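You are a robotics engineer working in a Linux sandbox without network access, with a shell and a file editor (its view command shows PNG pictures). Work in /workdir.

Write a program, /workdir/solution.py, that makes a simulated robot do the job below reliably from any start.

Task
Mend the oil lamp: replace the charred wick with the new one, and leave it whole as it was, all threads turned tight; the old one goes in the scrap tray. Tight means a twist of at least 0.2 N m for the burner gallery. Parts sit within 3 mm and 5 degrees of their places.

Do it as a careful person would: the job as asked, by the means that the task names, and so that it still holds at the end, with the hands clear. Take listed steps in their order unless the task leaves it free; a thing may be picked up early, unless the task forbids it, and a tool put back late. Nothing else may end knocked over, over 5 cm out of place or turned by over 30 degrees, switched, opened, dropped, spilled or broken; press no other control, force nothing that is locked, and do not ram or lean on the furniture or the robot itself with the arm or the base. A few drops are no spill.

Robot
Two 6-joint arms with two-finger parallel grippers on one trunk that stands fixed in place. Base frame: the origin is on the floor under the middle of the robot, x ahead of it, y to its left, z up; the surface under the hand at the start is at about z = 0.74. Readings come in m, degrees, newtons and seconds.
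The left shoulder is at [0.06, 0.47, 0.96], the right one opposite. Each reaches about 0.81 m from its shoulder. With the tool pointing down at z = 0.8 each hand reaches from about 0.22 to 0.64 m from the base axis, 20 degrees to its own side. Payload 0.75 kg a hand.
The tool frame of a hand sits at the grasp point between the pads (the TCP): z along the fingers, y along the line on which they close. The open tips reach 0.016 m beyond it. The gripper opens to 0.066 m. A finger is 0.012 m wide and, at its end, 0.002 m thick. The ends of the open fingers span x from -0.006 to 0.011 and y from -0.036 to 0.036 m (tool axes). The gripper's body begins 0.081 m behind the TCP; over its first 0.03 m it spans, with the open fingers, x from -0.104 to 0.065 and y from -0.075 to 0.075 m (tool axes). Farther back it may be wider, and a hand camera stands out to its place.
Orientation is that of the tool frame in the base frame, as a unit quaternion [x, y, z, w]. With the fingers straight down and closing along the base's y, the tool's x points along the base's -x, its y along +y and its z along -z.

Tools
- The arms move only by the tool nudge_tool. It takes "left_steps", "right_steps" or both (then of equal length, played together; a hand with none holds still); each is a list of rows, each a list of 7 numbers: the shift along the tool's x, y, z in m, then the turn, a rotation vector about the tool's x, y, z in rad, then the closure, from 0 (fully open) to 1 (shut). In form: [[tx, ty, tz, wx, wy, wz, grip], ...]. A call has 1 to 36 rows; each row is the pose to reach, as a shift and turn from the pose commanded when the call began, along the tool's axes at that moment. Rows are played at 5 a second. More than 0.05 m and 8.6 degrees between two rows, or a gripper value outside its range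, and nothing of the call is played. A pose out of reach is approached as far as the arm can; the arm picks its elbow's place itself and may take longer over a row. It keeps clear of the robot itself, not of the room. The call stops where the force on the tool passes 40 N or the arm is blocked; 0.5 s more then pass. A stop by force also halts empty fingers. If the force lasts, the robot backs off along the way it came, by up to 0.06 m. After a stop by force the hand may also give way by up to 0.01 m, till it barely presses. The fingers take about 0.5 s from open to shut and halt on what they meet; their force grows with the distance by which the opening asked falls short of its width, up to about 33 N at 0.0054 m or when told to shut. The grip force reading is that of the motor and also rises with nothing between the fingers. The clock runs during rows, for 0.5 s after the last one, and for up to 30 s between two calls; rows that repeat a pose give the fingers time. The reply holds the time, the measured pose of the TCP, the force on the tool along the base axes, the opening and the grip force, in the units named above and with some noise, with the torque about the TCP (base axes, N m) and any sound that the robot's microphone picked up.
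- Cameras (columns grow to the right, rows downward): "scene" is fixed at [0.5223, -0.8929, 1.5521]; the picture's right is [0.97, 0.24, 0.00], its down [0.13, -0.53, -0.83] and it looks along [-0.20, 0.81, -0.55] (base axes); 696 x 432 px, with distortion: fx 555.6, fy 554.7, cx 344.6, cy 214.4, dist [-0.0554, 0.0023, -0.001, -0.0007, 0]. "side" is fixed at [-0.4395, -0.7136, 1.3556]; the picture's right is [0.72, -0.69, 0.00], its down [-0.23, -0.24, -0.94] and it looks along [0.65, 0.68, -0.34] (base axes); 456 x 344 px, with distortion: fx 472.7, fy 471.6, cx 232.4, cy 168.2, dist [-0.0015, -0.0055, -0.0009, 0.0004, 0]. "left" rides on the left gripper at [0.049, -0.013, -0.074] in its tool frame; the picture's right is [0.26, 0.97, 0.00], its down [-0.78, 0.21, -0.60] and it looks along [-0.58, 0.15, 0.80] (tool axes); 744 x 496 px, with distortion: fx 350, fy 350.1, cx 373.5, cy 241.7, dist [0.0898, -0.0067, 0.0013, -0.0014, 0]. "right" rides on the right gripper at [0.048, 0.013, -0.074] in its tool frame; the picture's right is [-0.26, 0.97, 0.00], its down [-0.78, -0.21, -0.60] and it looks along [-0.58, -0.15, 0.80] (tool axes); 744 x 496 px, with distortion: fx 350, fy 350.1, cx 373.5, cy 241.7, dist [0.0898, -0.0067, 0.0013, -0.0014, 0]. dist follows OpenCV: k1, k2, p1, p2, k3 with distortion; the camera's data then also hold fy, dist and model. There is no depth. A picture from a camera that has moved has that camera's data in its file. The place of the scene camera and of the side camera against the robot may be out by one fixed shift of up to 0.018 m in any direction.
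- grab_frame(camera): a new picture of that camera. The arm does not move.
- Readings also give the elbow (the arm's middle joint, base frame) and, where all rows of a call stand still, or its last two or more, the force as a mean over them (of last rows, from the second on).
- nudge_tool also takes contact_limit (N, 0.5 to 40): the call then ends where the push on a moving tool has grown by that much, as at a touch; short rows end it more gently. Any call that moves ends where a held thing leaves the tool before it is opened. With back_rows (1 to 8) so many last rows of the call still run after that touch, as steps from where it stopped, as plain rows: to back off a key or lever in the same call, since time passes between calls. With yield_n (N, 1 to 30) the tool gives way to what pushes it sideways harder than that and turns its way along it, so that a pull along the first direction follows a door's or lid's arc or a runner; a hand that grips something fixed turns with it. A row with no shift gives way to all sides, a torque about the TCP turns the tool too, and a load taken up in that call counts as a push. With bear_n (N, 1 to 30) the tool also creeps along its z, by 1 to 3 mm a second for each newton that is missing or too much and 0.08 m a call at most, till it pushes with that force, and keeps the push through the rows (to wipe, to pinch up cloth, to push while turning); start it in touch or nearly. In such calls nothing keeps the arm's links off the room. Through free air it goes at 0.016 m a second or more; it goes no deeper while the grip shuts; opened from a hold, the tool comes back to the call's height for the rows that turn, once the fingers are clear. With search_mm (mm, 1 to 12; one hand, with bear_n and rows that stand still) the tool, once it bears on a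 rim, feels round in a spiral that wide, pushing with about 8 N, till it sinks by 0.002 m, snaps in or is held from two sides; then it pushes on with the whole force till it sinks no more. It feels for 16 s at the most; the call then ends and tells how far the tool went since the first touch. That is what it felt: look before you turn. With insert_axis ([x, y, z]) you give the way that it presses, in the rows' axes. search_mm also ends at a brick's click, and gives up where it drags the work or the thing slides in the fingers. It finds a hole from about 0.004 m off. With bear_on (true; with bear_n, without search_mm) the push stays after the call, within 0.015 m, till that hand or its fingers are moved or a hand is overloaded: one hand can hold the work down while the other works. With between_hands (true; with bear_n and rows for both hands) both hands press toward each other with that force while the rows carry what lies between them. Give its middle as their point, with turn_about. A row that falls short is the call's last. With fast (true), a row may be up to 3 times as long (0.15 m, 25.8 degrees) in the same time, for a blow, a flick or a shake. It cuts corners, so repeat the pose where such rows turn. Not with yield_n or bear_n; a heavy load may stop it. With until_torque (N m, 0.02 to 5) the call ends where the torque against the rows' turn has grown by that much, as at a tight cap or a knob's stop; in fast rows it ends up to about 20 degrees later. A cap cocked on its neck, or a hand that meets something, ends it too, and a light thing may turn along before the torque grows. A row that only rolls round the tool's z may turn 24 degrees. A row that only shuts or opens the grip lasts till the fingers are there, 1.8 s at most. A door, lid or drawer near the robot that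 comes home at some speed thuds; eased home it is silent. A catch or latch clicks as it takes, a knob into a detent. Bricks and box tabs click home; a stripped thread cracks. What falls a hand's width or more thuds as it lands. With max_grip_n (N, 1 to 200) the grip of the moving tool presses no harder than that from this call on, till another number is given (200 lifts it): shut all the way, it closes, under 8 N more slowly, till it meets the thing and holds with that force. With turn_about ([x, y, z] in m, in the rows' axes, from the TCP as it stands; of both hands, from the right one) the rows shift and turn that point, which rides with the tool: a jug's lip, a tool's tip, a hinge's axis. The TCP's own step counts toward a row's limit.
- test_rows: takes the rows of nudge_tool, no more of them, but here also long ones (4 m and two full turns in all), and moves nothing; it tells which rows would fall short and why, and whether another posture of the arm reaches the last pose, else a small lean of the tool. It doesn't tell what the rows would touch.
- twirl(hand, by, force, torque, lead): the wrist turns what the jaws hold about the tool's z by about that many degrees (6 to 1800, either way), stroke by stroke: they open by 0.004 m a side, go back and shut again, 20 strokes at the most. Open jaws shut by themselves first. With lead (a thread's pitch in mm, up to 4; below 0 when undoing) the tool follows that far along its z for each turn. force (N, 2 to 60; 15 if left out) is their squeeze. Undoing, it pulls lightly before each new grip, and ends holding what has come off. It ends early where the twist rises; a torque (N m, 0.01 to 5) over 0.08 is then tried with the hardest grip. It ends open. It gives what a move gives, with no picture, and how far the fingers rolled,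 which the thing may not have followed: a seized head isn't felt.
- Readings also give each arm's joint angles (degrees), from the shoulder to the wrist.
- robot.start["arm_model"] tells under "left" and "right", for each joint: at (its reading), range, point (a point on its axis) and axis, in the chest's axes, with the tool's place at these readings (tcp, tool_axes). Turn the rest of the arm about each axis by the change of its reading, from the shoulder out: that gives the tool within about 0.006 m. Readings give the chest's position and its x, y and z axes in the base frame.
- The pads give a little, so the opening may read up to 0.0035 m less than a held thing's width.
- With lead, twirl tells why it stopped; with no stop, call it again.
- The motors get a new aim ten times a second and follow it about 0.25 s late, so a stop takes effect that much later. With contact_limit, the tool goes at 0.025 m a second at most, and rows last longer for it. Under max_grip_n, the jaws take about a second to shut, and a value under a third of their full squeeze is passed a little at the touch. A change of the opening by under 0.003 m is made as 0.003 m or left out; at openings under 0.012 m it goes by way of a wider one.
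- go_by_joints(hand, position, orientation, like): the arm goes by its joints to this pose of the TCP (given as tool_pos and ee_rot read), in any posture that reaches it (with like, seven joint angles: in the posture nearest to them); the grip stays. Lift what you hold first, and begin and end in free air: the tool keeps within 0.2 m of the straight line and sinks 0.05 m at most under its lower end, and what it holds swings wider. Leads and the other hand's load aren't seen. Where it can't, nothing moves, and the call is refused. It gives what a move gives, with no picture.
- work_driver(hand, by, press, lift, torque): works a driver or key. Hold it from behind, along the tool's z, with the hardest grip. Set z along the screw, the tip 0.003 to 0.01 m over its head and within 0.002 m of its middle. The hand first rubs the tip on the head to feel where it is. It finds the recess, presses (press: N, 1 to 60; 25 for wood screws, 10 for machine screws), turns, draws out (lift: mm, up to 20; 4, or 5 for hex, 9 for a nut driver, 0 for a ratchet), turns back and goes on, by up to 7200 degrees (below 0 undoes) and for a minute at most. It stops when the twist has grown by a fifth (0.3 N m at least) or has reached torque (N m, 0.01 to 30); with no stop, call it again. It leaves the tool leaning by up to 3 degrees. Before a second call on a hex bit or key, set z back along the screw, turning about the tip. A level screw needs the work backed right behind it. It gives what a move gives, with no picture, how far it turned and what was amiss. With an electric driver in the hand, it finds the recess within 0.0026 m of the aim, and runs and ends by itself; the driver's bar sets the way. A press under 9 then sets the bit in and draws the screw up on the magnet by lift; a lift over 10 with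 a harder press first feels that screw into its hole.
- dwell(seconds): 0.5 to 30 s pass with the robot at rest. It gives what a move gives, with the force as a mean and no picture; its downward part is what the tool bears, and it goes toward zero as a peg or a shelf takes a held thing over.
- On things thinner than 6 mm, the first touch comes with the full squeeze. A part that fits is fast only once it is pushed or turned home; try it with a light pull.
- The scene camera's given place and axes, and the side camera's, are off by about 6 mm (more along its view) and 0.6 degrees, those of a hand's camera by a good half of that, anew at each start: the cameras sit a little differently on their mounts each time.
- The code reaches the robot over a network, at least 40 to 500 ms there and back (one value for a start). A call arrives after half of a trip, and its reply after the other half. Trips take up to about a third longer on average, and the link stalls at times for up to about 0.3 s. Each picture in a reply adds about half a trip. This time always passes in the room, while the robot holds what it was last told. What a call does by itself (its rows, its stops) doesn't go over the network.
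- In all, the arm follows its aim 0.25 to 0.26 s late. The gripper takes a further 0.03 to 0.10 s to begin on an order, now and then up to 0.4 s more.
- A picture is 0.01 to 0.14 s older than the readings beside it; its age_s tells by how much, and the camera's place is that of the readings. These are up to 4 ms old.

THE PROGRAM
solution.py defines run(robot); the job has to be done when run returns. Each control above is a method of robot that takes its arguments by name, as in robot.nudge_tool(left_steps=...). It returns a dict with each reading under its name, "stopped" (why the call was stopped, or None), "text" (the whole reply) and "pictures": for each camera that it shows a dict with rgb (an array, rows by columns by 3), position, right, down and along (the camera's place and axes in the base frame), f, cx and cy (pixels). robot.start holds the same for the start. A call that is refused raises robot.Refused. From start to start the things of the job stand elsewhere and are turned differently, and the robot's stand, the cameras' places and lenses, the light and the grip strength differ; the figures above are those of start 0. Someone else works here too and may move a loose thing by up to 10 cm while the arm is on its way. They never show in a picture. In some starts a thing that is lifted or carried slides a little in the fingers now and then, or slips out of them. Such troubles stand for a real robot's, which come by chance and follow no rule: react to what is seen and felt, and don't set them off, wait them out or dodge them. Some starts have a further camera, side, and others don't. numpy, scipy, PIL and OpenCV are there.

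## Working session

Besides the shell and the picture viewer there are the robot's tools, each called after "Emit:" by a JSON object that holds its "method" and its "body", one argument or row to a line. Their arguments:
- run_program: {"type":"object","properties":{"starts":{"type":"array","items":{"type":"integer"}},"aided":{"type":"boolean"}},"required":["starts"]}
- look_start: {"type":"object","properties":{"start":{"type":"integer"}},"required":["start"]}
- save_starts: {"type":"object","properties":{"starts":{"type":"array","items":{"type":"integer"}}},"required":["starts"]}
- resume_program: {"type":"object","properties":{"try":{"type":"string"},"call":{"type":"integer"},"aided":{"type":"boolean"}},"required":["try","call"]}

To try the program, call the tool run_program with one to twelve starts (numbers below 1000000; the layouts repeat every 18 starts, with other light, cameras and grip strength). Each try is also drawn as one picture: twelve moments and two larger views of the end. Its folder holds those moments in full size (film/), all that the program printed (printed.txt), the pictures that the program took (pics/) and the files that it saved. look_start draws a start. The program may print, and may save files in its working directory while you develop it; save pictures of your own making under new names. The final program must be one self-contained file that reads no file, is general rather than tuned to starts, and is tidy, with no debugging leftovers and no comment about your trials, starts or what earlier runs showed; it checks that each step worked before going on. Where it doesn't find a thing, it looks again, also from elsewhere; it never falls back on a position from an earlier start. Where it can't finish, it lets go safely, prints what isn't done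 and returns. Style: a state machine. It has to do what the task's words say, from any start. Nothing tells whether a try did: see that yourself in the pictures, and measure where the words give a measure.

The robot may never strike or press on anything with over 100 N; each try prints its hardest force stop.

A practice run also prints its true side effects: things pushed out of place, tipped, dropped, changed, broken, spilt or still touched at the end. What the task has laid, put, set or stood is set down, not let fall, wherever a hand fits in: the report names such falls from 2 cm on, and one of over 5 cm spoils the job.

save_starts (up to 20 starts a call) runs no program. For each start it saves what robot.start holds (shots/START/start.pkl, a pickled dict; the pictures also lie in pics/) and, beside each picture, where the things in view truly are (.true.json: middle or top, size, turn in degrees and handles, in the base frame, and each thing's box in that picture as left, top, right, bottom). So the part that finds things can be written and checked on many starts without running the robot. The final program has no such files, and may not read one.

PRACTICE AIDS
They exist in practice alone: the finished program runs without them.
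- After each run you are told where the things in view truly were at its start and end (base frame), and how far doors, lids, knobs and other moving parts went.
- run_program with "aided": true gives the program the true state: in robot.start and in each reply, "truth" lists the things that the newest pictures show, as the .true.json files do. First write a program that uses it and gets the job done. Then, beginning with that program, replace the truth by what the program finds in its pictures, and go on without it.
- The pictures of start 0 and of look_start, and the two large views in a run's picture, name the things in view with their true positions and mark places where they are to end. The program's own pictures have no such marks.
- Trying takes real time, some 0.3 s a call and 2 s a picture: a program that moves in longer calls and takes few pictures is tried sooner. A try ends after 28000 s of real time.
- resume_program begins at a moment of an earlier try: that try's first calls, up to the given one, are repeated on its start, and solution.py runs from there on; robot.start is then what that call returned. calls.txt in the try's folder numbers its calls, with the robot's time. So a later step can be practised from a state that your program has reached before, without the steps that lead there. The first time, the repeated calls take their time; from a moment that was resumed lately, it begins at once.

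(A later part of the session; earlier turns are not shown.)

```bash
cd /workdir && sed -n 420,560p src/e_job.py; cat src/c_arm.py
```

```text
        start = hand.pose
        for radius in np.array([2.5, 3, 3.5, 3.5, 4, 4]) * MM:
            hand.move(start.raised(18 * MM), speed=0.03)
            if not bench.wick_in_tube(self.check_hold(), 26 * MM):
                return State.LIFT
            low = start.raised(8 * MM)
            hand.move(low, *(low.shifted(radius * ahead(angle)) for angle in np.arange(9) * np.pi / 4), low,
                      speed=0.02, learn=False)
            bench.doubt_lamp(1 * MM)
        hand.lower(start.raised(-3 * MM), 3 * MM)
        raise Trouble("the wick clings in its tube")

    def lift(self):
        hand, bench, part = self.hand, self.bench, self.part
        from_lamp = self.origin is bench.lamp
        top = hand.pose.raised(bench.rise(part, part.pose.p) if from_lamp else 15 * MM)
        if from_lamp and not self.comes_up():
            hand.open(hand.gap + 14 * MM)
            raise Trouble("the %s sticks in the lamp" % part.name)
        hand.move(top, speed=0.05)
        bench.doubt_lamp(1 * MM)
        if part is bench.gallery and from_lamp:
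            hand.twist(-hand.roll)
        picture = self.check_hold()
        if part is bench.tube and from_lamp and bench.old_wick.on is bench.lamp and bench.wick_in_tube(picture, 12 * MM):
            print("the wick has come along with its tube, which goes back")
            self.goal = bench.lamp
        return State.INSERT if self.goal is bench.lamp else State.SET_DOWN

    def set_down(self):
        hand, bench, part = self.hand, self.bench, self.part
        place = self.free_place() if self.goal is bench.mat else self.end_of(part)[1]
        for approach in range(2):
            pose = bench.to_put(hand, part, part.offset, place) or bench.to_put(hand, part, part.offset, place, True)
            if pose is None:
                self.goal = bench.mat
                return State.SET_DOWN
            if approach == 0:
                self.travel(pose.raised(self.HOVER))
                picture = self.check_hold()
                if self.goal is bench.tray and not bench.tray_surrounds(place, picture):
                    self.find(bench.tray)
                    return State.SET_DOWN
        hand.move(pose.raised(5 * MM), speed=0.05)
        if not hand.lower(pose.raised(-9 * MM), 2.5 * MM):
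            raise Trouble("nothing bears the " + part.name)
        lying = abs(part.landing(part.offset)) > part.steady
        return self.release(self.goal, part.pose if lying else Pose(np.r_[part.pose.p[:2], place[2]]).facing(pose.heading))

    def insert(self):
        """Lower the part onto the lamp. Where it catches, lift it a little, look, and try again close by."""
        hand, bench, part = self.hand, self.bench, self.part
        guide = {bench.tube: bench.stack()[:1], bench.gallery: [bench.tube]}.get(part, [bench.lamp])[0]
        seat, rest = self.end_of(part)[1], part.seat + THREAD_LENGTH * (part is bench.gallery)
        pose = bench.to_put(hand, part, part.offset, seat) or bench.to_put(hand, part, part.offset, seat, True)
        if pose is None or abs(part.lean(part.offset)) > part.lamp_lean + 5 * DEG:
            self.goal = bench.mat
            return State.SET_DOWN

        def holding_at(height, shift=0.0):
            centre = (guide if height > part.entry - 6 * MM else bench.lamp).pose.p
            return Pose(np.r_[centre[:2], MAT_Z + height] + shift).facing(pose.heading) @ part.offset.inv()

        self.travel(holding_at(part.seat + bench.rise(part, seat)))
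        self.check_hold()
        if hand.lower(holding_at(part.entry + 4 * MM), 10 * MM):
            hand.move(hand.pose.raised(4 * MM), speed=0.03, learn=False)
        for attempt in range(12):
            self.check_hold()
            height = part.pose.p[2] - MAT_Z
            shift = 0.5 * MM * np.sqrt(max(attempt - 1, 0)) * ahead(2.4 * attempt)
            hand.settle(holding_at(height, shift), part.offset.p, tries=6 if height > part.entry else 2)
            caught = (height > part.entry - 3 * MM and hand.lower(hand.pose.raised(part.entry - 4 * MM - height), 4.5 * MM)
                      or hand.lower(holding_at(rest + 3 * MM), 7 * MM) or hand.lower(holding_at(rest - 8 * MM), 3 * MM))
            bench.doubt_lamp(0.7 * MM)
            if caught:
                self.check_hold()
                if part.pose.p[2] - MAT_Z < rest + 2 * MM:
                    break
            hand.move(hand.pose.raised(4 * MM), speed=0.03, learn=False)
        else:
            raise Trouble("the %s does not go into its place" % part.name)
        if part is bench.gallery:
            return State.TIGHTEN
        return self.release(bench.lamp, bench.lamp.pose.raised(part.seat).facing(pose.heading))

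    def tighten(self):
        """Screw the gallery home. The first stroke is short, as it may be off the wrist's axis until it is taken anew."""
        hand, bench, part = self.hand, self.bench, self.part
        self.threaded, turned = True, 0.0
        for stroke in [45 * DEG] + [2 * self.ROLL_LIMIT] * 7:
            self.press(4.0)
            before = hand.roll
            ran = hand.twist(-min(stroke, self.ROLL_LIMIT + hand.roll), until_torque=0.15)
            turned += before - hand.roll
            if not ran:
                self.press()
                while hand.wrench[5] < self.TIGHT and hand.roll > -self.ROLL_LIMIT - 25 * DEG:
                    hand.twist(-2 * DEG)
                if hand.wrench[5] >= self.TIGHT:
                    self.tight = True
                    break
            self.regrip(self.ROLL_LIMIT, part.seat + max(THREAD_LENGTH - turned / (2 * np.pi) * PITCH, 0))
        else:
            raise Trouble("the gallery does not get tight")
        hand.relax()
        hand.open()
        hand.twist(-hand.roll)
        bench.doubt_lamp(1.5 * MM)
        return self.release(bench.lamp, bench.lamp.pose.raised(part.seat).facing(hand.pose.heading))

    def recover(self):
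        """Get the hand clear. A part that it still carries is put down; any other is looked for."""
        if self.part is None:
            return State.SURVEY
        if self.carries():
            self.draw_up()
            self.goal = self.bench.mat
            return State.SET_DOWN
        self.let_go()
        return State.SEARCH

    def finish(self):
        """Put down what is still held, take the hand away and tell what is not done."""
        bench = self.bench
        if self.carries():
            self.attempt(self.recover)
            self.attempt(self.set_down)
        if self.part and self.missing():
            self.attempt(self.let_go)
        if self.calibrated:
            self.attempt(self.withdraw)
        for part in self.missing() if bench.tray.offset else bench.parts[:2]:
            loose = part is bench.gallery and part.on is bench.lamp
            print("not done: the %s is not %s" % (part.name, "tight" if loose else "in its place"))


def run(robot):
    Job(robot).run()


# ---------------------------------------------------------------- arms

class Chain:
    """An arm's kinematics as its motors see it; angles in radians."""
    MASSES = np.array([0, 0, 0.7, 0.35, 0.3, 0.65])     # kg, lumped at the joints

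    def __init__(self, start, name):
        model, chest = start["arm_model"][name], np.array(start["chest position"])
        self.used = [i for i, axis in enumerate(model["axis"]) if np.linalg.norm(axis) > 0.5]
        self.rest = np.radians(model["at"])[self.used]
        self.limits = np.radians(model["range"])[self.used]
        self.axes = unit(np.array(model["axis"])[self.used])
        self.points = np.array(model["point"])[self.used] + chest
        self.tool = Pose(model["tcp"] + chest, Rotation.from_matrix(np.array(model["tool_axes"]).T).as_matrix())
        self.shoulder = self.points[1]

    def links(self, q):
        """The tool's pose, and the axis and the place of each joint."""
        link, axes, points = Pose(), [], []
        for axis, point, angle in zip(self.axes, self.points, q - self.rest):
            axes.append(link.R @ axis)
            points.append(link.apply(point))
            turn = rot(axis * angle)
            link = link @ Pose(point - turn @ point, turn)
        return link @ self.tool, np.array(axes), np.array(points)

    def forward(self, q):
        """The tool's pose and the Jacobian at the TCP."""
        tool, axes, points = self.links(q)
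        return tool, np.c_[np.cross(axes, tool.p - points), axes].T

    def weight(self, q):
        """The torque that the arm's own weight puts on each joint."""
        _, axes, points = self.links(q)
        return np.array([np.cross(self.MASSES[j:] @ (points[j:] - points[j]), -9.81 * UP) @ axes[j] for j in range(6)])

    def inverse(self, pose, q):
        """The joint angles next to q that give the pose, or None."""
        scale = np.repeat([1.0, 0.2], 3)
        for _ in range(30):
            tool, jacobian = self.forward(q)
            error, jacobian = pose.minus(tool) * scale, jacobian * scale[:, None]
            if np.linalg.norm(error) < 2e-6:
                return q
            step = jacobian.T @ np.linalg.solve(jacobian @ jacobian.T + 2e-6 * np.eye(6), error)
            q = np.clip(q + step * min(1, 0.3 / abs(step).max()), *self.limits.T)
        return None


class Hand:
    """One arm with its gripper and camera. Its poses are the true ones, not those that the motors read.

    The error of the reading (joint zeros, the place of the arm's base, the camera's mount) is learnt from
    the pictures, and the joints' friction from every free move."""
    ERROR_SPREAD = np.r_[np.array([0.7, 0.7, 0.7, 2.5, 3, 3.5]) * DEG, np.array([3, 3, 15]) * MM,
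                         np.array([0.6, 0.6, 0.3]) * DEG, [0.4 * MM] * 3, [0.2 * DEG] * 3]
    ERROR_DRIFT = np.r_[[0.01 * DEG] * 6, [0.05 * MM] * 3, [0.005 * DEG] * 3, np.zeros(6)]
    LOCAL_SPREAD = np.repeat([0.3 * MM, 0.05 * DEG], 3)              # what that leaves unexplained at any one pose
    STIFFNESS = np.array([45.0, 265.0, 227.0, 78.0, 37.0, 10.4])     # N m per rad
    FRICTION = np.array([0.1, 0.5, 0.3, 0.05, 0.16, 0.05]) * DEG     # lag of a joint behind its command
    LOAD_FRICTION = np.array([0, 0.09, 0.02, 0, 0, 0]) * DEG         # more of it for each N m of weight
    SAG = np.array([0, 0.17, 0.13, 0, 0.2, 0]) * DEG                 # for each N m of weight
    SHOWN_FRICTION = np.array([0.2, 0.8, 0.8, 0.1, 0.1, 0.04])       # N m
    OPENING = 66 * MM

    def __init__(self, robot, name):
        self.robot, self.name = robot, name
        self.chain = Chain(robot.start, name)
        self.q = self.chain.rest.copy()
        self.reply = robot.start
        self.closure = 0.0
        self.error, self.local = np.zeros(18), np.zeros(6)
        self.lag_middle, self.lag_half = np.zeros(6), self.FRICTION.copy()
        self.command = self.q_command = None
        self.resync()
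        data = robot.start["pictures"][name]
        self.gain = white_balance(data["rgb"])
        self.stated_mount = self.chain.tool.inv() @ stated_pose(data)
        self.mount, self.mount_quality = fit_mount(Picture(data, self.gain), self.stated_mount, self.gap)

    # ----- where the hand truly is

    def base(self, error):
        return Pose(error[6:9]).shifted(self.chain.shoulder) @ Pose(R=rot(error[9:12])) @ Pose(-self.chain.shoulder)

    def tool_at(self, q, error, local):
        return (self.base(error) @ self.chain.forward(q + error[:6])[0]).plus(local)

    def camera_jacobian(self, q):
        """How the camera's pose changes with the arm's 18 errors and the 6 local ones."""
        poses = [self.tool_at(q, e[:18], e[18:]) @ self.mount.plus(e[12:18])
                 for e in np.r_[self.error, self.local] + 1e-6 * np.eye(25, 24)]
        return np.stack([pose.minus(poses[-1]) for pose in poses[:-1]], 1) / 1e-6

    @property
    def pose(self):
        return self.tool_at(self.q, self.error, self.local)

    @property
    def gap(self):
        return self.reply[self.name + "_finger_gap"]

    @property
    def wrench(self):
        force = self.reply.get(self.name + "_mean force", self.reply[self.name + "_ft_force"])
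        return np.r_[force, self.reply[self.name + "_ft_torque"]]

    @property
    def roll(self):
        """How far the wrist is turned from its middle, anticlockwise seen from above."""
        return self.q[5] * self.roll_sense

    @property
    def roll_sense(self):
        return np.sign(self.chain.forward(self.q)[1][5, 5])

    def azimuth(self, place):
        return bearing(place - self.chain.shoulder)

    def joints_for(self, pose, near=None):
        near = self.q if near is None else near
        q = self.chain.inverse(self.base(self.error).inv() @ pose.plus(-self.local), near + self.error[:6])
        return None if q is None else q - self.error[:6]

    def joints_along(self, poses, q):
        """The joint angles that lead on from q through the poses, or None if the arm cannot follow them."""
        way = [q]
        for pose in poses:
            way.append(self.joints_for(pose, way[-1]))
            if way[-1] is None or abs(way[-1] - way[-2]).max() > 40 * DEG:
                return None
        return way

    def reaches(self, pose, bend=22 * DEG):
        """Whether the pose can be held with the elbow still bent by that much and no joint at its end."""
        q = self.joints_for(pose, self.chain.rest)
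        return (q is not None and q[2] > bend and abs(q[3]) < 80 * DEG and q[4] > 15 * DEG
                and np.all((q > self.chain.limits[:, 0] + 4 * DEG) & (q < self.chain.limits[:, 1] - 4 * DEG)))

    def passes(self, poses):
        """Whether the arm can go through the poses without its wrist flipping over."""
        way = self.joints_along(poses[1:], self.joints_for(poses[0], self.chain.rest))
        return way is not None and all(abs(q[3]) < 90 * DEG and q[4] > 10 * DEG for q in way)

    def read(self, reply):
        """Take the joint angles from a reply, sharpened by its finer reading of the TCP's place."""
        self.reply = reply
        q = np.radians(reply[self.name + "_joint angles"])[self.chain.used]
        tool, jacobian = self.chain.forward(q)
        J = jacobian[:3]
        self.q = q + J.T @ np.linalg.solve(J @ J.T + 0.01 * np.eye(3), reply[self.name + "_tool_pos"] - tool.p)

    def snapshot(self):
        data = self.robot.grab_frame(camera=self.name)["pictures"][self.name]
        q = self.chain.inverse(stated_pose(data) @ self.stated_mount.inv(), self.q)
        self.q = self.q if q is None else q
        picture = Picture(data, self.gain)
        if self.mount_quality < 0.8 and self.closure == 0:
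            self.mount, self.mount_quality = max((self.mount, self.mount_quality),
                                                 fit_mount(picture, self.stated_mount, self.gap), key=lambda f: f[1])
        picture.q = self.q
        picture.mask_fingers(self.mount.plus(self.error[12:18]), self.gap)
        self.place(picture)
        return picture

    def place(self, picture):
        picture.tool = self.tool_at(picture.q, self.error, self.local)
        picture.pose = picture.tool @ self.mount.plus(self.error[12:18])

    # ----- motion

    def play(self, commands, **options):
        """Send commanded joint angles, one set a row; tells whether all were played."""
        while commands:
            batch, commands = commands[:36], commands[36:]
            poses = [self.chain.forward(q)[0] for q in batch]
            steps = [self.command.inv() @ pose for pose in poses]
            rows = [[*map(float, step.p), *map(float, rotvec(step.R)), float(self.closure)] for step in steps]
            self.read(self.robot.nudge_tool(**{self.name + "_steps": rows}, **options))
            self.command, self.q_command = poses[-1], batch[-1]
            if self.reply["stopped"]:
                self.resync()
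                return False
        return True

    def resync(self):
        """At rest, and after a stop, the robot commands what bears the arm and the twist that it reads."""
        self.q_command = self.q - self.SAG * self.chain.weight(self.q)
        self.q_command[5] -= self.wrench[5] * self.roll_sense / self.STIFFNESS[5]
        self.command = self.chain.forward(self.q_command)[0]

    def friction(self, q):
        """The middle and the half width of the band by which each joint lags behind its command."""
        weight = self.chain.weight(q)
        return self.lag_middle - self.SAG * weight, self.lag_half + self.LOAD_FRICTION * abs(weight)

    def follow(self, poses, push=0.0, hold=3, learn=True):
        """Go through the poses, a row each, leading every joint by its friction; push is a force to bear down with."""
        targets = self.joints_along(poses, self.q)
        if targets is None:
            raise Trouble("a pose is out of the %s arm's reach" % self.name)
        moving = abs(np.array(targets) - self.q).max(0) > 0.02 * DEG
        middle, half = self.friction(self.q)
        side = np.clip((self.q_command - self.q - middle) / half, -1, 1) * moving
        commands, run = [self.q_command], np.zeros(6)
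        for before, q in zip(targets, targets[1:]):
            step = (q - before) * moving
            run = np.where(run * step < 0, step, run + step)
            side = np.clip(side + step / (0.04 * DEG), -1, 1)
            middle, half = self.friction(q)
            torque = -push * self.chain.forward(q)[1][2]
            lead = middle + half * np.clip(side + 4 * torque / self.SHOWN_FRICTION, -1, 1) + torque / self.STIFFNESS
            commands += self.between(commands[-1], q + lead)
        if not self.play(commands[1:] + commands[-1:] * hold):
            raise Trouble("the %s arm was stopped: %s" % (self.name, self.reply["stopped"]))
        if learn and not push:
            miss = np.clip(targets[-1] - self.q, -0.8 * DEG, 0.8 * DEG) * (abs(run) > 0.1 * DEG)
            self.lag_middle = self.lag_middle + 0.2 * miss
            self.lag_half = np.clip(self.lag_half + 0.07 * miss * np.sign(run), 0.3 * self.FRICTION, 2 * self.FRICTION)

    def between(self, start, end):
        """The commands that lead from start to end without too long a row."""
        step = self.chain.forward(end)[0].minus(self.chain.forward(start)[0])
        count = int(max(np.linalg.norm(step[:3]) / 0.044, np.linalg.norm(step[3:]) / (8.2 * DEG))) + 1
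        return list(np.linspace(start, end, count + 1)[1:])

    def move(self, *goals, speed=0.12, **options):
        """Go straight from goal to goal, starting and ending each leg gently."""
        poses, start = [], self.pose
        for goal in goals:
            step = goal.minus(start)
            rows = max(np.linalg.norm(step[:3]) / (0.2 * speed), np.linalg.norm(step[3:]) / (7 * DEG))
            shares = np.linspace(0, 1, int(1.15 * rows) + 2)[1:]
            poses += [start.plus(step * (s - 0.08 * np.sin(2 * np.pi * s))) for s in shares]
            start = goal
        self.follow(poses, **options)

    def settle(self, goal, point=(0, 0, 0), within=0.4 * MM, tries=6):
        """Correct small misses until a point that rides with the tool is where it should be.

        What is right already is left alone, since every joint that moves comes to rest a little at random."""
        axes = rot(UP * self.azimuth(goal.p))
        for _ in range(tries):
            pose = self.pose
            place, turn = pose.apply(np.array(point)), goal.minus(pose)[3:]
            miss = (goal.apply(np.array(point)) - place) @ axes
            wrong = abs(miss) > [within, within, 1.5 * MM]
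            askew = np.linalg.norm(turn[:2]) > 0.6 * DEG
            if not wrong.any() and not askew:
                return
            wrong[[0, 2]] = wrong[0] or wrong[2]
            self.follow([pose.turned_about(place, turn * askew).shifted(axes @ (miss * wrong))])

    def lower(self, goal, stride):
        """Go down to the goal in short strides; tells whether something held the hand up."""
        start, learnt, usual = self.pose, (self.lag_middle, self.lag_half), 3 * MM
        step = goal.minus(start)
        for share in np.linspace(0, 1, int(abs(step[2]) / stride) + 2)[1:]:
            aim = start.plus(step * share)
            self.move(aim, speed=0.025, learn=stride > 5 * MM)
            lag = self.pose.p[2] - aim.p[2]
            if lag > usual + 7 * MM or self.wrench[2] > (4 if lag > usual + 3 * MM else 6.5):
                self.lag_middle, self.lag_half = learnt
                return True
            usual = np.clip(lag, 0, usual)
        return False

    def relax(self):
        """Stop pressing on whatever the hand touches."""
        self.follow([self.pose], hold=1, learn=False)

    def twist(self, angle, **options):
        """Turn the last joint alone, anticlockwise seen from above; tells whether it went all the way."""
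        end = self.q_command + np.eye(6)[5] * angle * self.roll_sense
        return self.play(list(np.linspace(self.q_command, end, int(abs(angle) / (8.2 * DEG)) + 2)[1:]), **options)

    def shut(self):
        self.closure = 1.0
        self.play([self.q_command] * 6)

    def open(self, gap=OPENING):
        self.closure = float(np.clip(1 - gap / self.OPENING, 0, 1))
        self.play([self.q_command] * 3)
```

```bash
cd /workdir && cat src/a_geom.py; cat dev/plan.py dev/plan2.py dev/sub.py
```

```text
"""Mend the oil lamp: take it apart, swap the charred wick for the new one, put it together."""
from collections import Counter
from enum import Enum, auto
from functools import cached_property
from itertools import islice

import cv2
import numpy as np
from scipy.linalg import block_diag
from scipy.spatial import cKDTree
from scipy.spatial.transform import Rotation

MM = 0.001
DEG = np.pi / 180
UP = np.array([0.0, 0.0, 1.0])
TABLE_Z = 0.74
MAT_Z = TABLE_Z + 12 * MM
MAT_HALF = np.array([142.0, 322.0]) * MM      # the blue mat inside the board's wooden border
TRAY_SIZE = np.array([90.0, 110.0]) * MM
TRAY_FLOOR = 4 * MM
THREAD_LENGTH, PITCH = 4 * MM, 2 * MM         # of the burner gallery
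FINGERTIP = np.array([3.07, 0, 16.4]) * MM    # the middle of the shut fingers' end in the tool frame
BACKDROP_HEIGHT = 0.26                        # of the leaflet, which leans away behind the board
STAND_CORNER = np.array([0.195, 0.845])       # the upper front edge of the robot's own stand: x, z


class Trouble(Exception):
    """A step did not work."""


# ---------------------------------------------------------------- geometry

def rot(vector):
    return cv2.Rodrigues(np.asarray(vector, float))[0]


def rotvec(matrix):
    return Rotation.from_matrix(matrix).as_rotvec()


def unit(v):
    return v / (np.linalg.norm(v, axis=-1, keepdims=True) + 1e-12)


def lattice(*axes):
    return np.stack(np.meshgrid(*axes, indexing="ij"), -1).reshape(-1, len(axes))


def bearing(vector):
    return np.arctan2(vector[1], vector[0])


def ahead(heading):
    return np.array([np.cos(heading), np.sin(heading), 0.0])


def wrapped(angle):
    return (angle + np.pi) % (2 * np.pi) - np.pi


def apart(a, b):
    """The level distance between places."""
    return np.linalg.norm((a - b)[..., :2], axis=-1)


def tilted(heading, tilt):
    """The axes of a part that faces along heading, with its top tilted that way."""
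    return rot(UP * heading) @ rot([0, tilt, 0])


class Pose:
    def __init__(self, p=(0, 0, 0), R=None):
        self.p = np.array(p, float)
        self.R = np.eye(3) if R is None else np.array(R, float)

    def __matmul__(self, other):
        return Pose(self.p + self.R @ other.p, self.R @ other.R)

    def inv(self):
        return Pose(-self.R.T @ self.p, self.R.T)

    def apply(self, points):
        return points @ self.R.T + self.p

    def shifted(self, shift):
        return Pose(self.p + shift, self.R)

    def raised(self, height):
        return self.shifted(UP * height)

    def plus(self, step):
        """Shifted by step[:3] and turned about its own origin by step[3:]."""
        return Pose(self.p + step[:3], rot(step[3:]) @ self.R)

    def minus(self, other):
        return np.r_[self.p - other.p, rotvec(self.R @ other.R.T)]

    def turned_about(self, point, turn):
        R = rot(turn)
        return Pose(point + R @ (self.p - point), R @ self.R)

    @property
    def tilt(self):
        return np.arccos(np.clip(self.R[2, 2], -1, 1))

    @property
    def upright(self):
        return self.tilt < 5 * DEG

    @property
    def heading(self):
        return bearing(self.R[:, 1]) - np.pi / 2

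    def facing(self, heading):
        """The pose of a turned part when it is spun about its own axis to face along heading."""
        tilt = np.arctan2(self.R[:, 2] @ ahead(heading), self.R[2, 2])
        return Pose(self.p, tilted(heading, 0.0 if self.upright else tilt))


def tool_down(heading, lean=0.0):
    """Tool axes with the camera looking along heading and the fingers leaning that way."""
    return tilted(heading, -lean) @ np.diag([-1.0, 1.0, -1.0])


class Edges:
    """Points on visible edges, with the direction along the edge and the outward one."""

    def __init__(self, at, along, out):
        self.at, self.along, self.out = at, along, out

    def __len__(self):
        return len(self.at)

    def __getitem__(self, keep):
        return Edges(self.at[keep], self.along[keep], self.out[keep])

    @staticmethod
    def join(sets):
        return Edges(*(np.vstack([getattr(e, k) for e in sets]) for k in ("at", "along", "out")))

    def placed(self, pose):
        return Edges(pose.apply(self.at), self.along @ pose.R.T, self.out @ pose.R.T)


def line_edges(start, end, out, step):
    start, end = np.array(start, float), np.array(end, float)
    count = int(np.linalg.norm(end - start) / step)
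    return Edges(np.linspace(start, end, count + 2)[1:-1], np.tile(unit(end - start), (count, 1)),
                 np.tile(np.array(out, float), (count, 1)))


def swept(flat, angles):
    """Points or directions given as (radius, height), turned round the z axis."""
    flat = np.broadcast_to(flat, (len(angles), 2))
    return np.c_[flat[:, 0] * np.cos(angles), flat[:, 0] * np.sin(angles), flat[:, 1]]


def circle_edges(radius, height, step):
    angles = np.linspace(0, 2 * np.pi, int(2 * np.pi * radius / step), endpoint=False)
    return Edges(swept([radius, height], angles), swept([1, 0], angles + np.pi / 2), swept([1, 0], angles))


class Shape:
    """A turned part. Its profile lists (radius, height) in mm, anticlockwise round the material.

    Its edges in a picture are the outline of the sides listed and the rims, given like the profile;
    the low rims count only when it is seen from the side or from below."""
    CELL = 0.1 * MM

    def __init__(self, profile, rims, low_rims=(), sides=(), clear=False):
        self.profile, self.rims, self.sides = np.array(profile, float) * MM, np.array(rims, float) * MM, sides
        self.all_rims = np.array([*rims, *low_rims], float) * MM
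        self.radius, self.height = self.profile.max(0)
        cells = np.round(self.profile / self.CELL).astype(np.int32) + [0, 10]
        cells[self.profile[:, 0] == 0, 0] = -10
        solid = np.zeros((cells[:, 1].max() + 10, cells[:, 0].max() + 10), np.uint8)
        self.solid = solid if clear else cv2.erode(cv2.fillPoly(solid, [cells], 1), np.ones((3, 3)))
        self.lying = min(np.arange(60, 120, 0.2) * DEG,
                         key=lambda tilt: self.foot_height(tilt) + self.height / 2 * np.cos(tilt))

    def foot_height(self, tilt):
        """How far the middle of its foot is above its lowest point."""
        return np.max(self.profile @ [abs(np.sin(tilt)), -np.cos(tilt)])

    def resting(self, place, heading=0.0, tilt=0.0):
        """Its pose when it touches a level surface, so tilted, with its middle over this place."""
        return Pose(place + UP * self.foot_height(tilt) - ahead(heading) * np.sin(tilt) * self.height / 2,
                    tilted(heading, tilt))

    def hides(self, points, eye):
        """Which points the part hides from the eye, both given in the part's own frame."""
        ray, to_middle = unit(eye - points), UP * self.height / 2 - points
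        middle = np.sum(to_middle * ray, 1)
        bound = np.hypot(self.radius, self.height / 2)
        near = np.sum(to_middle ** 2, 1) - middle ** 2 < bound ** 2
        points, ray, middle = points[near], ray[near], middle[near]
        first = np.maximum(middle - bound, 0.7 * MM)
        reach = first[:, None] + np.maximum(middle + bound - first, 0)[:, None] * np.linspace(0, 1, 80) ** 1.4
        way = points[:, None] + ray[:, None] * reach[..., None]
        row = np.clip(way[..., 2] / self.CELL + 10.5, 0, self.solid.shape[0] - 1).astype(int)
        col = np.minimum(np.hypot(way[..., 0], way[..., 1]) / self.CELL + 0.5, self.solid.shape[1] - 1).astype(int)
        near[near] = self.solid[row, col].any(1)
        return near

    def edges(self, eye, step):
        rims = self.rims if eye[2] - self.height > 0.4 * apart(eye, 0) else self.all_rims
        found = [circle_edges(radius, height, step) for radius, height in rims]
        along = unit(np.roll(self.profile, -1, 0) - self.profile)
        normal = np.c_[along[:, 1], -along[:, 0]]
        for i in self.sides:
            start, end = self.profile[i], self.profile[i + 1]
            flat = start + along[i] * np.arange(step / 2, np.linalg.norm(end - start), step)[:, None]
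            cosine = (flat[:, 0] + normal[i, 1] * (flat[:, 1] - eye[2]) / normal[i, 0]) / np.hypot(*eye[:2])
            flat, spread = flat[abs(cosine) < 1], np.arccos(cosine[abs(cosine) < 1])
            for angles in (bearing(eye) + spread, bearing(eye) - spread):
                found.append(Edges(swept(flat, angles), swept(along[i], angles), swept(normal[i], angles)))
            if i - 1 in self.sides and along[i] @ normal[i - 1] < 0:
                rim = circle_edges(*start, step)
                before, after = (rim.out * n[0] + UP * n[1] for n in (normal[i - 1], normal[i]))
                facing = [np.sum(n * (eye - rim.at), 1) > 0 for n in (before, after)]
                found.append(Edges(rim.at, rim.along, before + after)[facing[0] != facing[1]])
        edges = Edges.join(found)
        return edges[~self.hides(edges.at, eye)]


LAMP = Shape([(0, 3.4), (54.6, 3.4), (54.6, 4.2), (36, 18), (44, 23), (54.7, 39.4), (55.8, 41.7), (56.3, 44.3),
              (56.2, 47), (55.4, 49.5), (50.8, 59.3), (49.6, 61.2), (47.9, 62.6), (45.8, 63.6), (23, 70.2),
              (22, 92), (10.6, 92), (10.6, 128), (0, 128)], rims=[(54.6, 3.4)], sides=range(1, 14))
CENTRE_TUBE = Shape([(9.5, 0), (10.6, 0), (10.6, 36), (9.5, 36)], rims=[(9.5, 36), (10.6, 36)])
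WICK = Shape([(11.6, 0), (20, 0), (20, 3), (14.3, 3), (14.3, 40), (11.6, 40)],
             rims=[(14.3, 40), (11.6, 40), (20, 3)], low_rims=[(20, 0), (11.6, 0)], sides=[3])
TUBE = Shape([(15.3, 0), (21, 0), (21, 2), (17, 2), (17, 31), (15.3, 31)],
             rims=[(17, 31), (15.3, 31), (21, 2), (15.3, 0)], low_rims=[(21, 0)], sides=[3])
SPREADER = Shape([(0, 0), (7.3, 0), (8.5, 14), (10.5, 14), (10.5, 30.5), (16, 30.5), (16, 32.5), (0, 32.5)],
                 rims=[(16, 32.5), (16, 30.5), (7.3, 0)], low_rims=[(10.5, 14)], sides=[1, 3])
GALLERY = Shape([(22.5, 0), (28.5, 0), (28.5, 30), (26.5, 30), (26.5, 17), (18.5, 17), (18.5, 13), (22.5, 13)],
                rims=[(18.5, 17), (18.5, 13), (26.5, 17)], low_rims=[(28.5, 0), (22.5, 0)])
CHIMNEY = Shape([(0, 0), (25, 0), (25.4, 12), (27.6, 24), (28.7, 34), (29, 42), (28.6, 49), (27.2, 56), (21.2, 80),
                 (19.5, 89), (18.5, 102), (18, 140), (0, 140)],
                rims=[(18, 140), (16.1, 140)], low_rims=[(25, 0)], sides=range(1, 11), clear=True)


def mat_edges(step):
    """Where the wooden border meets the mat, in the mat's frame; outward is away from the wood."""
    corners = np.c_[MAT_HALF * [[-1, -1], [1, -1], [1, 1], [-1, 1]], np.zeros(4)]
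    return Edges.join([line_edges(a, b, np.cross(UP, unit(b - a)), step)
                       for a, b in zip(corners, np.roll(corners, -1, 0))])


def finger_corners(gap, side, length):
    """A finger's outline in the tool frame: up the far edge, across the tip, back along the near edge."""
    far, near = (FINGERTIP + [x * MM, side * gap / 2, 0] for x in (-4.87, 4.87))
    outer = near + [0, side * 2.45 * MM, 0]
    return np.array([far + length * np.array([-0.357, side * 0.098, -1]), far, near, outer,
                     outer + length * np.array([0.207, side * 0.415, -1])])


def finger_edges(gap, length):
    sets = []
    for side in (-1, 1):
        c = finger_corners(gap, side, length)
        sets += [line_edges(c[0], c[1], (-1, -side, 0), 1.5 * MM), line_edges(c[1], c[2], (0, -side, 0.3), 0.7 * MM),
                 line_edges(c[3], c[4], (1, 0, 0), 1.5 * MM)]
    return Edges.join(sets)


def box_points(*spans):
    return lattice(*(np.linspace(a, b, int(abs(b - a) / step) + 2) for (a, b), step in zip(spans, (20, 20, 60)))) * MM


GRIPPER_BODY = np.vstack([box_points((-30, 30), (-75, 75), (-81, -111)),        # the fingers' rail
                          box_points((45, 72), (-30, 30), (-64, -95)),          # the camera
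                          box_points((-110, -55), (-28, 28), (-100, -145)),     # the bracket opposite
                          box_points((-40, 39), (-39, 40), (-140, -240))])      # the wrist


def gripper_hull(gap):
    """Points on the outside of the fingers and of the rest of the gripper, in the tool frame."""
    fingers = [np.linspace(c[i], c[j], 7) for c in (finger_corners(gap, side, 70 * MM) for side in (-1, 1))
               for i, j in ((1, 0), (3, 4))]
    carriages = lattice([-25, 0, 25], gap / 2 / MM + np.array([0, 17, 35]), [-52]) * MM
    return np.vstack(fingers + [carriages, carriages * [1, -1, 1], GRIPPER_BODY])
exec(open('/workdir/dev/lib.py').read()); exec(open('/workdir/dev/shots.py').read())
class Fake:
    Refused=KeyError
    def __init__(s,st): s.start=st
_H={}
def job_for(s):
    import copy
    if s not in _H:
        st,T=shot(s); j=Job(Fake(st)); _H[s]=(j,T)
    j,T=_H[s]; j=copy.deepcopy(j); b=j.bench
    L=T['oil lamp']['centre']; B=T['parts board']['centre']
    b.adopt(np.r_[B[:2],0,L[:2],b.state[5:]])
    b.tray.put(b.mat,Pose(np.r_[T['scrap tray']['centre'][:2],MAT_Z])); b.new_wick.put(b.mat,Pose(np.r_[T['new wick']['centre'][:2],MAT_Z]))
    return j,b
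def teleport(h,pose):
    q=h.joints_for(pose,h.chain.rest); assert q is not None; h.q=q
def step(j,out):
    """one planned pick and place, without the robot"""
    b=j.bench
    j.use=lambda h:(h is not j.hand and teleport(j.hand,j.aside(j.hand)),setattr(j,'hand',h))
    st=j.choose()
    if st is State.FINISH: return False
    if st is State.PUSH:
        j.pushes+=1; h,start,stp=j.way_to_push(j.part); j.use(h); h.reply=dict(h.reply,**{h.name+'_finger_gap':0.066})
        if b.route(h,j.above(start)) is None: raise Trouble('no route to push')
        teleport(h,j.above(start)); j.part.put(b.mat,j.part.pose.shifted(0.8*stp)); out.append('PUSH%s%d'%(h.name[0],np.linalg.norm(stp)*1e3)); return True
    h,p=j.hand,j.part
    g=b.to_take(h,p,p.pose,j.lean); st=g is None; g=g or b.to_take(h,p,p.pose,j.lean,True)
    h.reply=dict(h.reply,**{h.name+'_finger_gap':0.066})
    w=b.route(h,j.above(g))
    if w is None: raise Trouble('no route to take '+p.name)
    teleport(h,g); rise=b.rise(p,p.pose.p) if p.on is b.lamp else 0.015
    p.on,p.offset=h,p.held(j.lean); teleport(h,g.raised(rise)); h.reply[h.name+'_finger_gap']=p.width
    place=j.free_place() if j.goal is b.mat else j.end_of(p)[1]
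    t=b.to_put(h,p,p.offset,place); st|=t is None; t=t or b.to_put(h,p,p.offset,place,True)
    w2=b.route(h,t.raised(b.rise(p,place) if j.goal is b.lamp else 0.025))
    if w2 is None: raise Trouble('no route to put '+p.name)
    teleport(h,t); lying=abs(p.landing(p.offset))>p.steady
    p.put(j.goal,p.pose if lying else Pose(place)); teleport(h,j.above(t))
    if p is b.gallery: j.tight=j.goal is b.lamp
    out.append('%s:%s%d%s%s'%(p.name.split()[-1][:2],h.name[0],round(j.lean/DEG),'!'*st,'v'*((len(w)>3)+(len(w2)>3)))+(str(((place-b.lamp.pose.p)[:2]*1e3).round().astype(int).tolist()).replace(' ','') if j.goal is b.mat else ''))
    return True
def job_at(run,n):
    """a Job in the state of the last snapshot up to call n of a run (errors zero)"""
    S,log,st=load(run); s=[s for s in S if s['n']<=n][-1]
    j,b=job_for(int(run.split('start')[1])%18); T=s['things']
    b.adopt(np.r_[T['mat'][0][:2],bearing(T['mat'][1][:,0]),T['lamp'][0][:2],b.state[5:]])
    j.hand=h=j.hands[s['hand']=='right']; teleport(j.hands[1],j.aside(j.hands[1]))
    rep=[l[2] for l in log[:n] if h.name+'_joint angles' in l[2]][-1]; h.read(rep); teleport(h,Pose(*s['tool']))
    h.reply=dict(rep); 
    for t in [b.tray]+b.parts:
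        if t.name in T:
            p,R,on=T[t.name]; on={'lamp':b.lamp,'mat':b.mat,'scrap tray':b.tray,'left':j.hands[0],'right':j.hands[1],None:None}[on]
            if on: t.put(on,Pose(p,R))
            else: t.on,t.offset=None,Pose(p,R)
    return j,b,h,rep
exec(open('/workdir/dev/plan.py').read())
for s in range(int(sys.argv[1]),18,2):
    j,b=job_for(s); out=[]; t=time.time(); teleport(j.hands[1],j.aside(j.hands[1]))
    try:
        while step(j,out) and len(out)<20: pass
    except Trouble as e: out.append('!!'+str(e))
    print(s,*out,'%.1f'%(time.time()-t),flush=True)
A,B,C,D,E=['/workdir/src/'+f for f in ('a_geom.py','b_vision.py','c_arm.py','d_bench.py','e_job.py')]; H='/workdir/dev/hook.py'
def sub(p,a,b):
    s=open(p).read(); assert s.count(a)==1,(p,a,s.count(a)); open(p,'w').write(s.replace(a,b))
```

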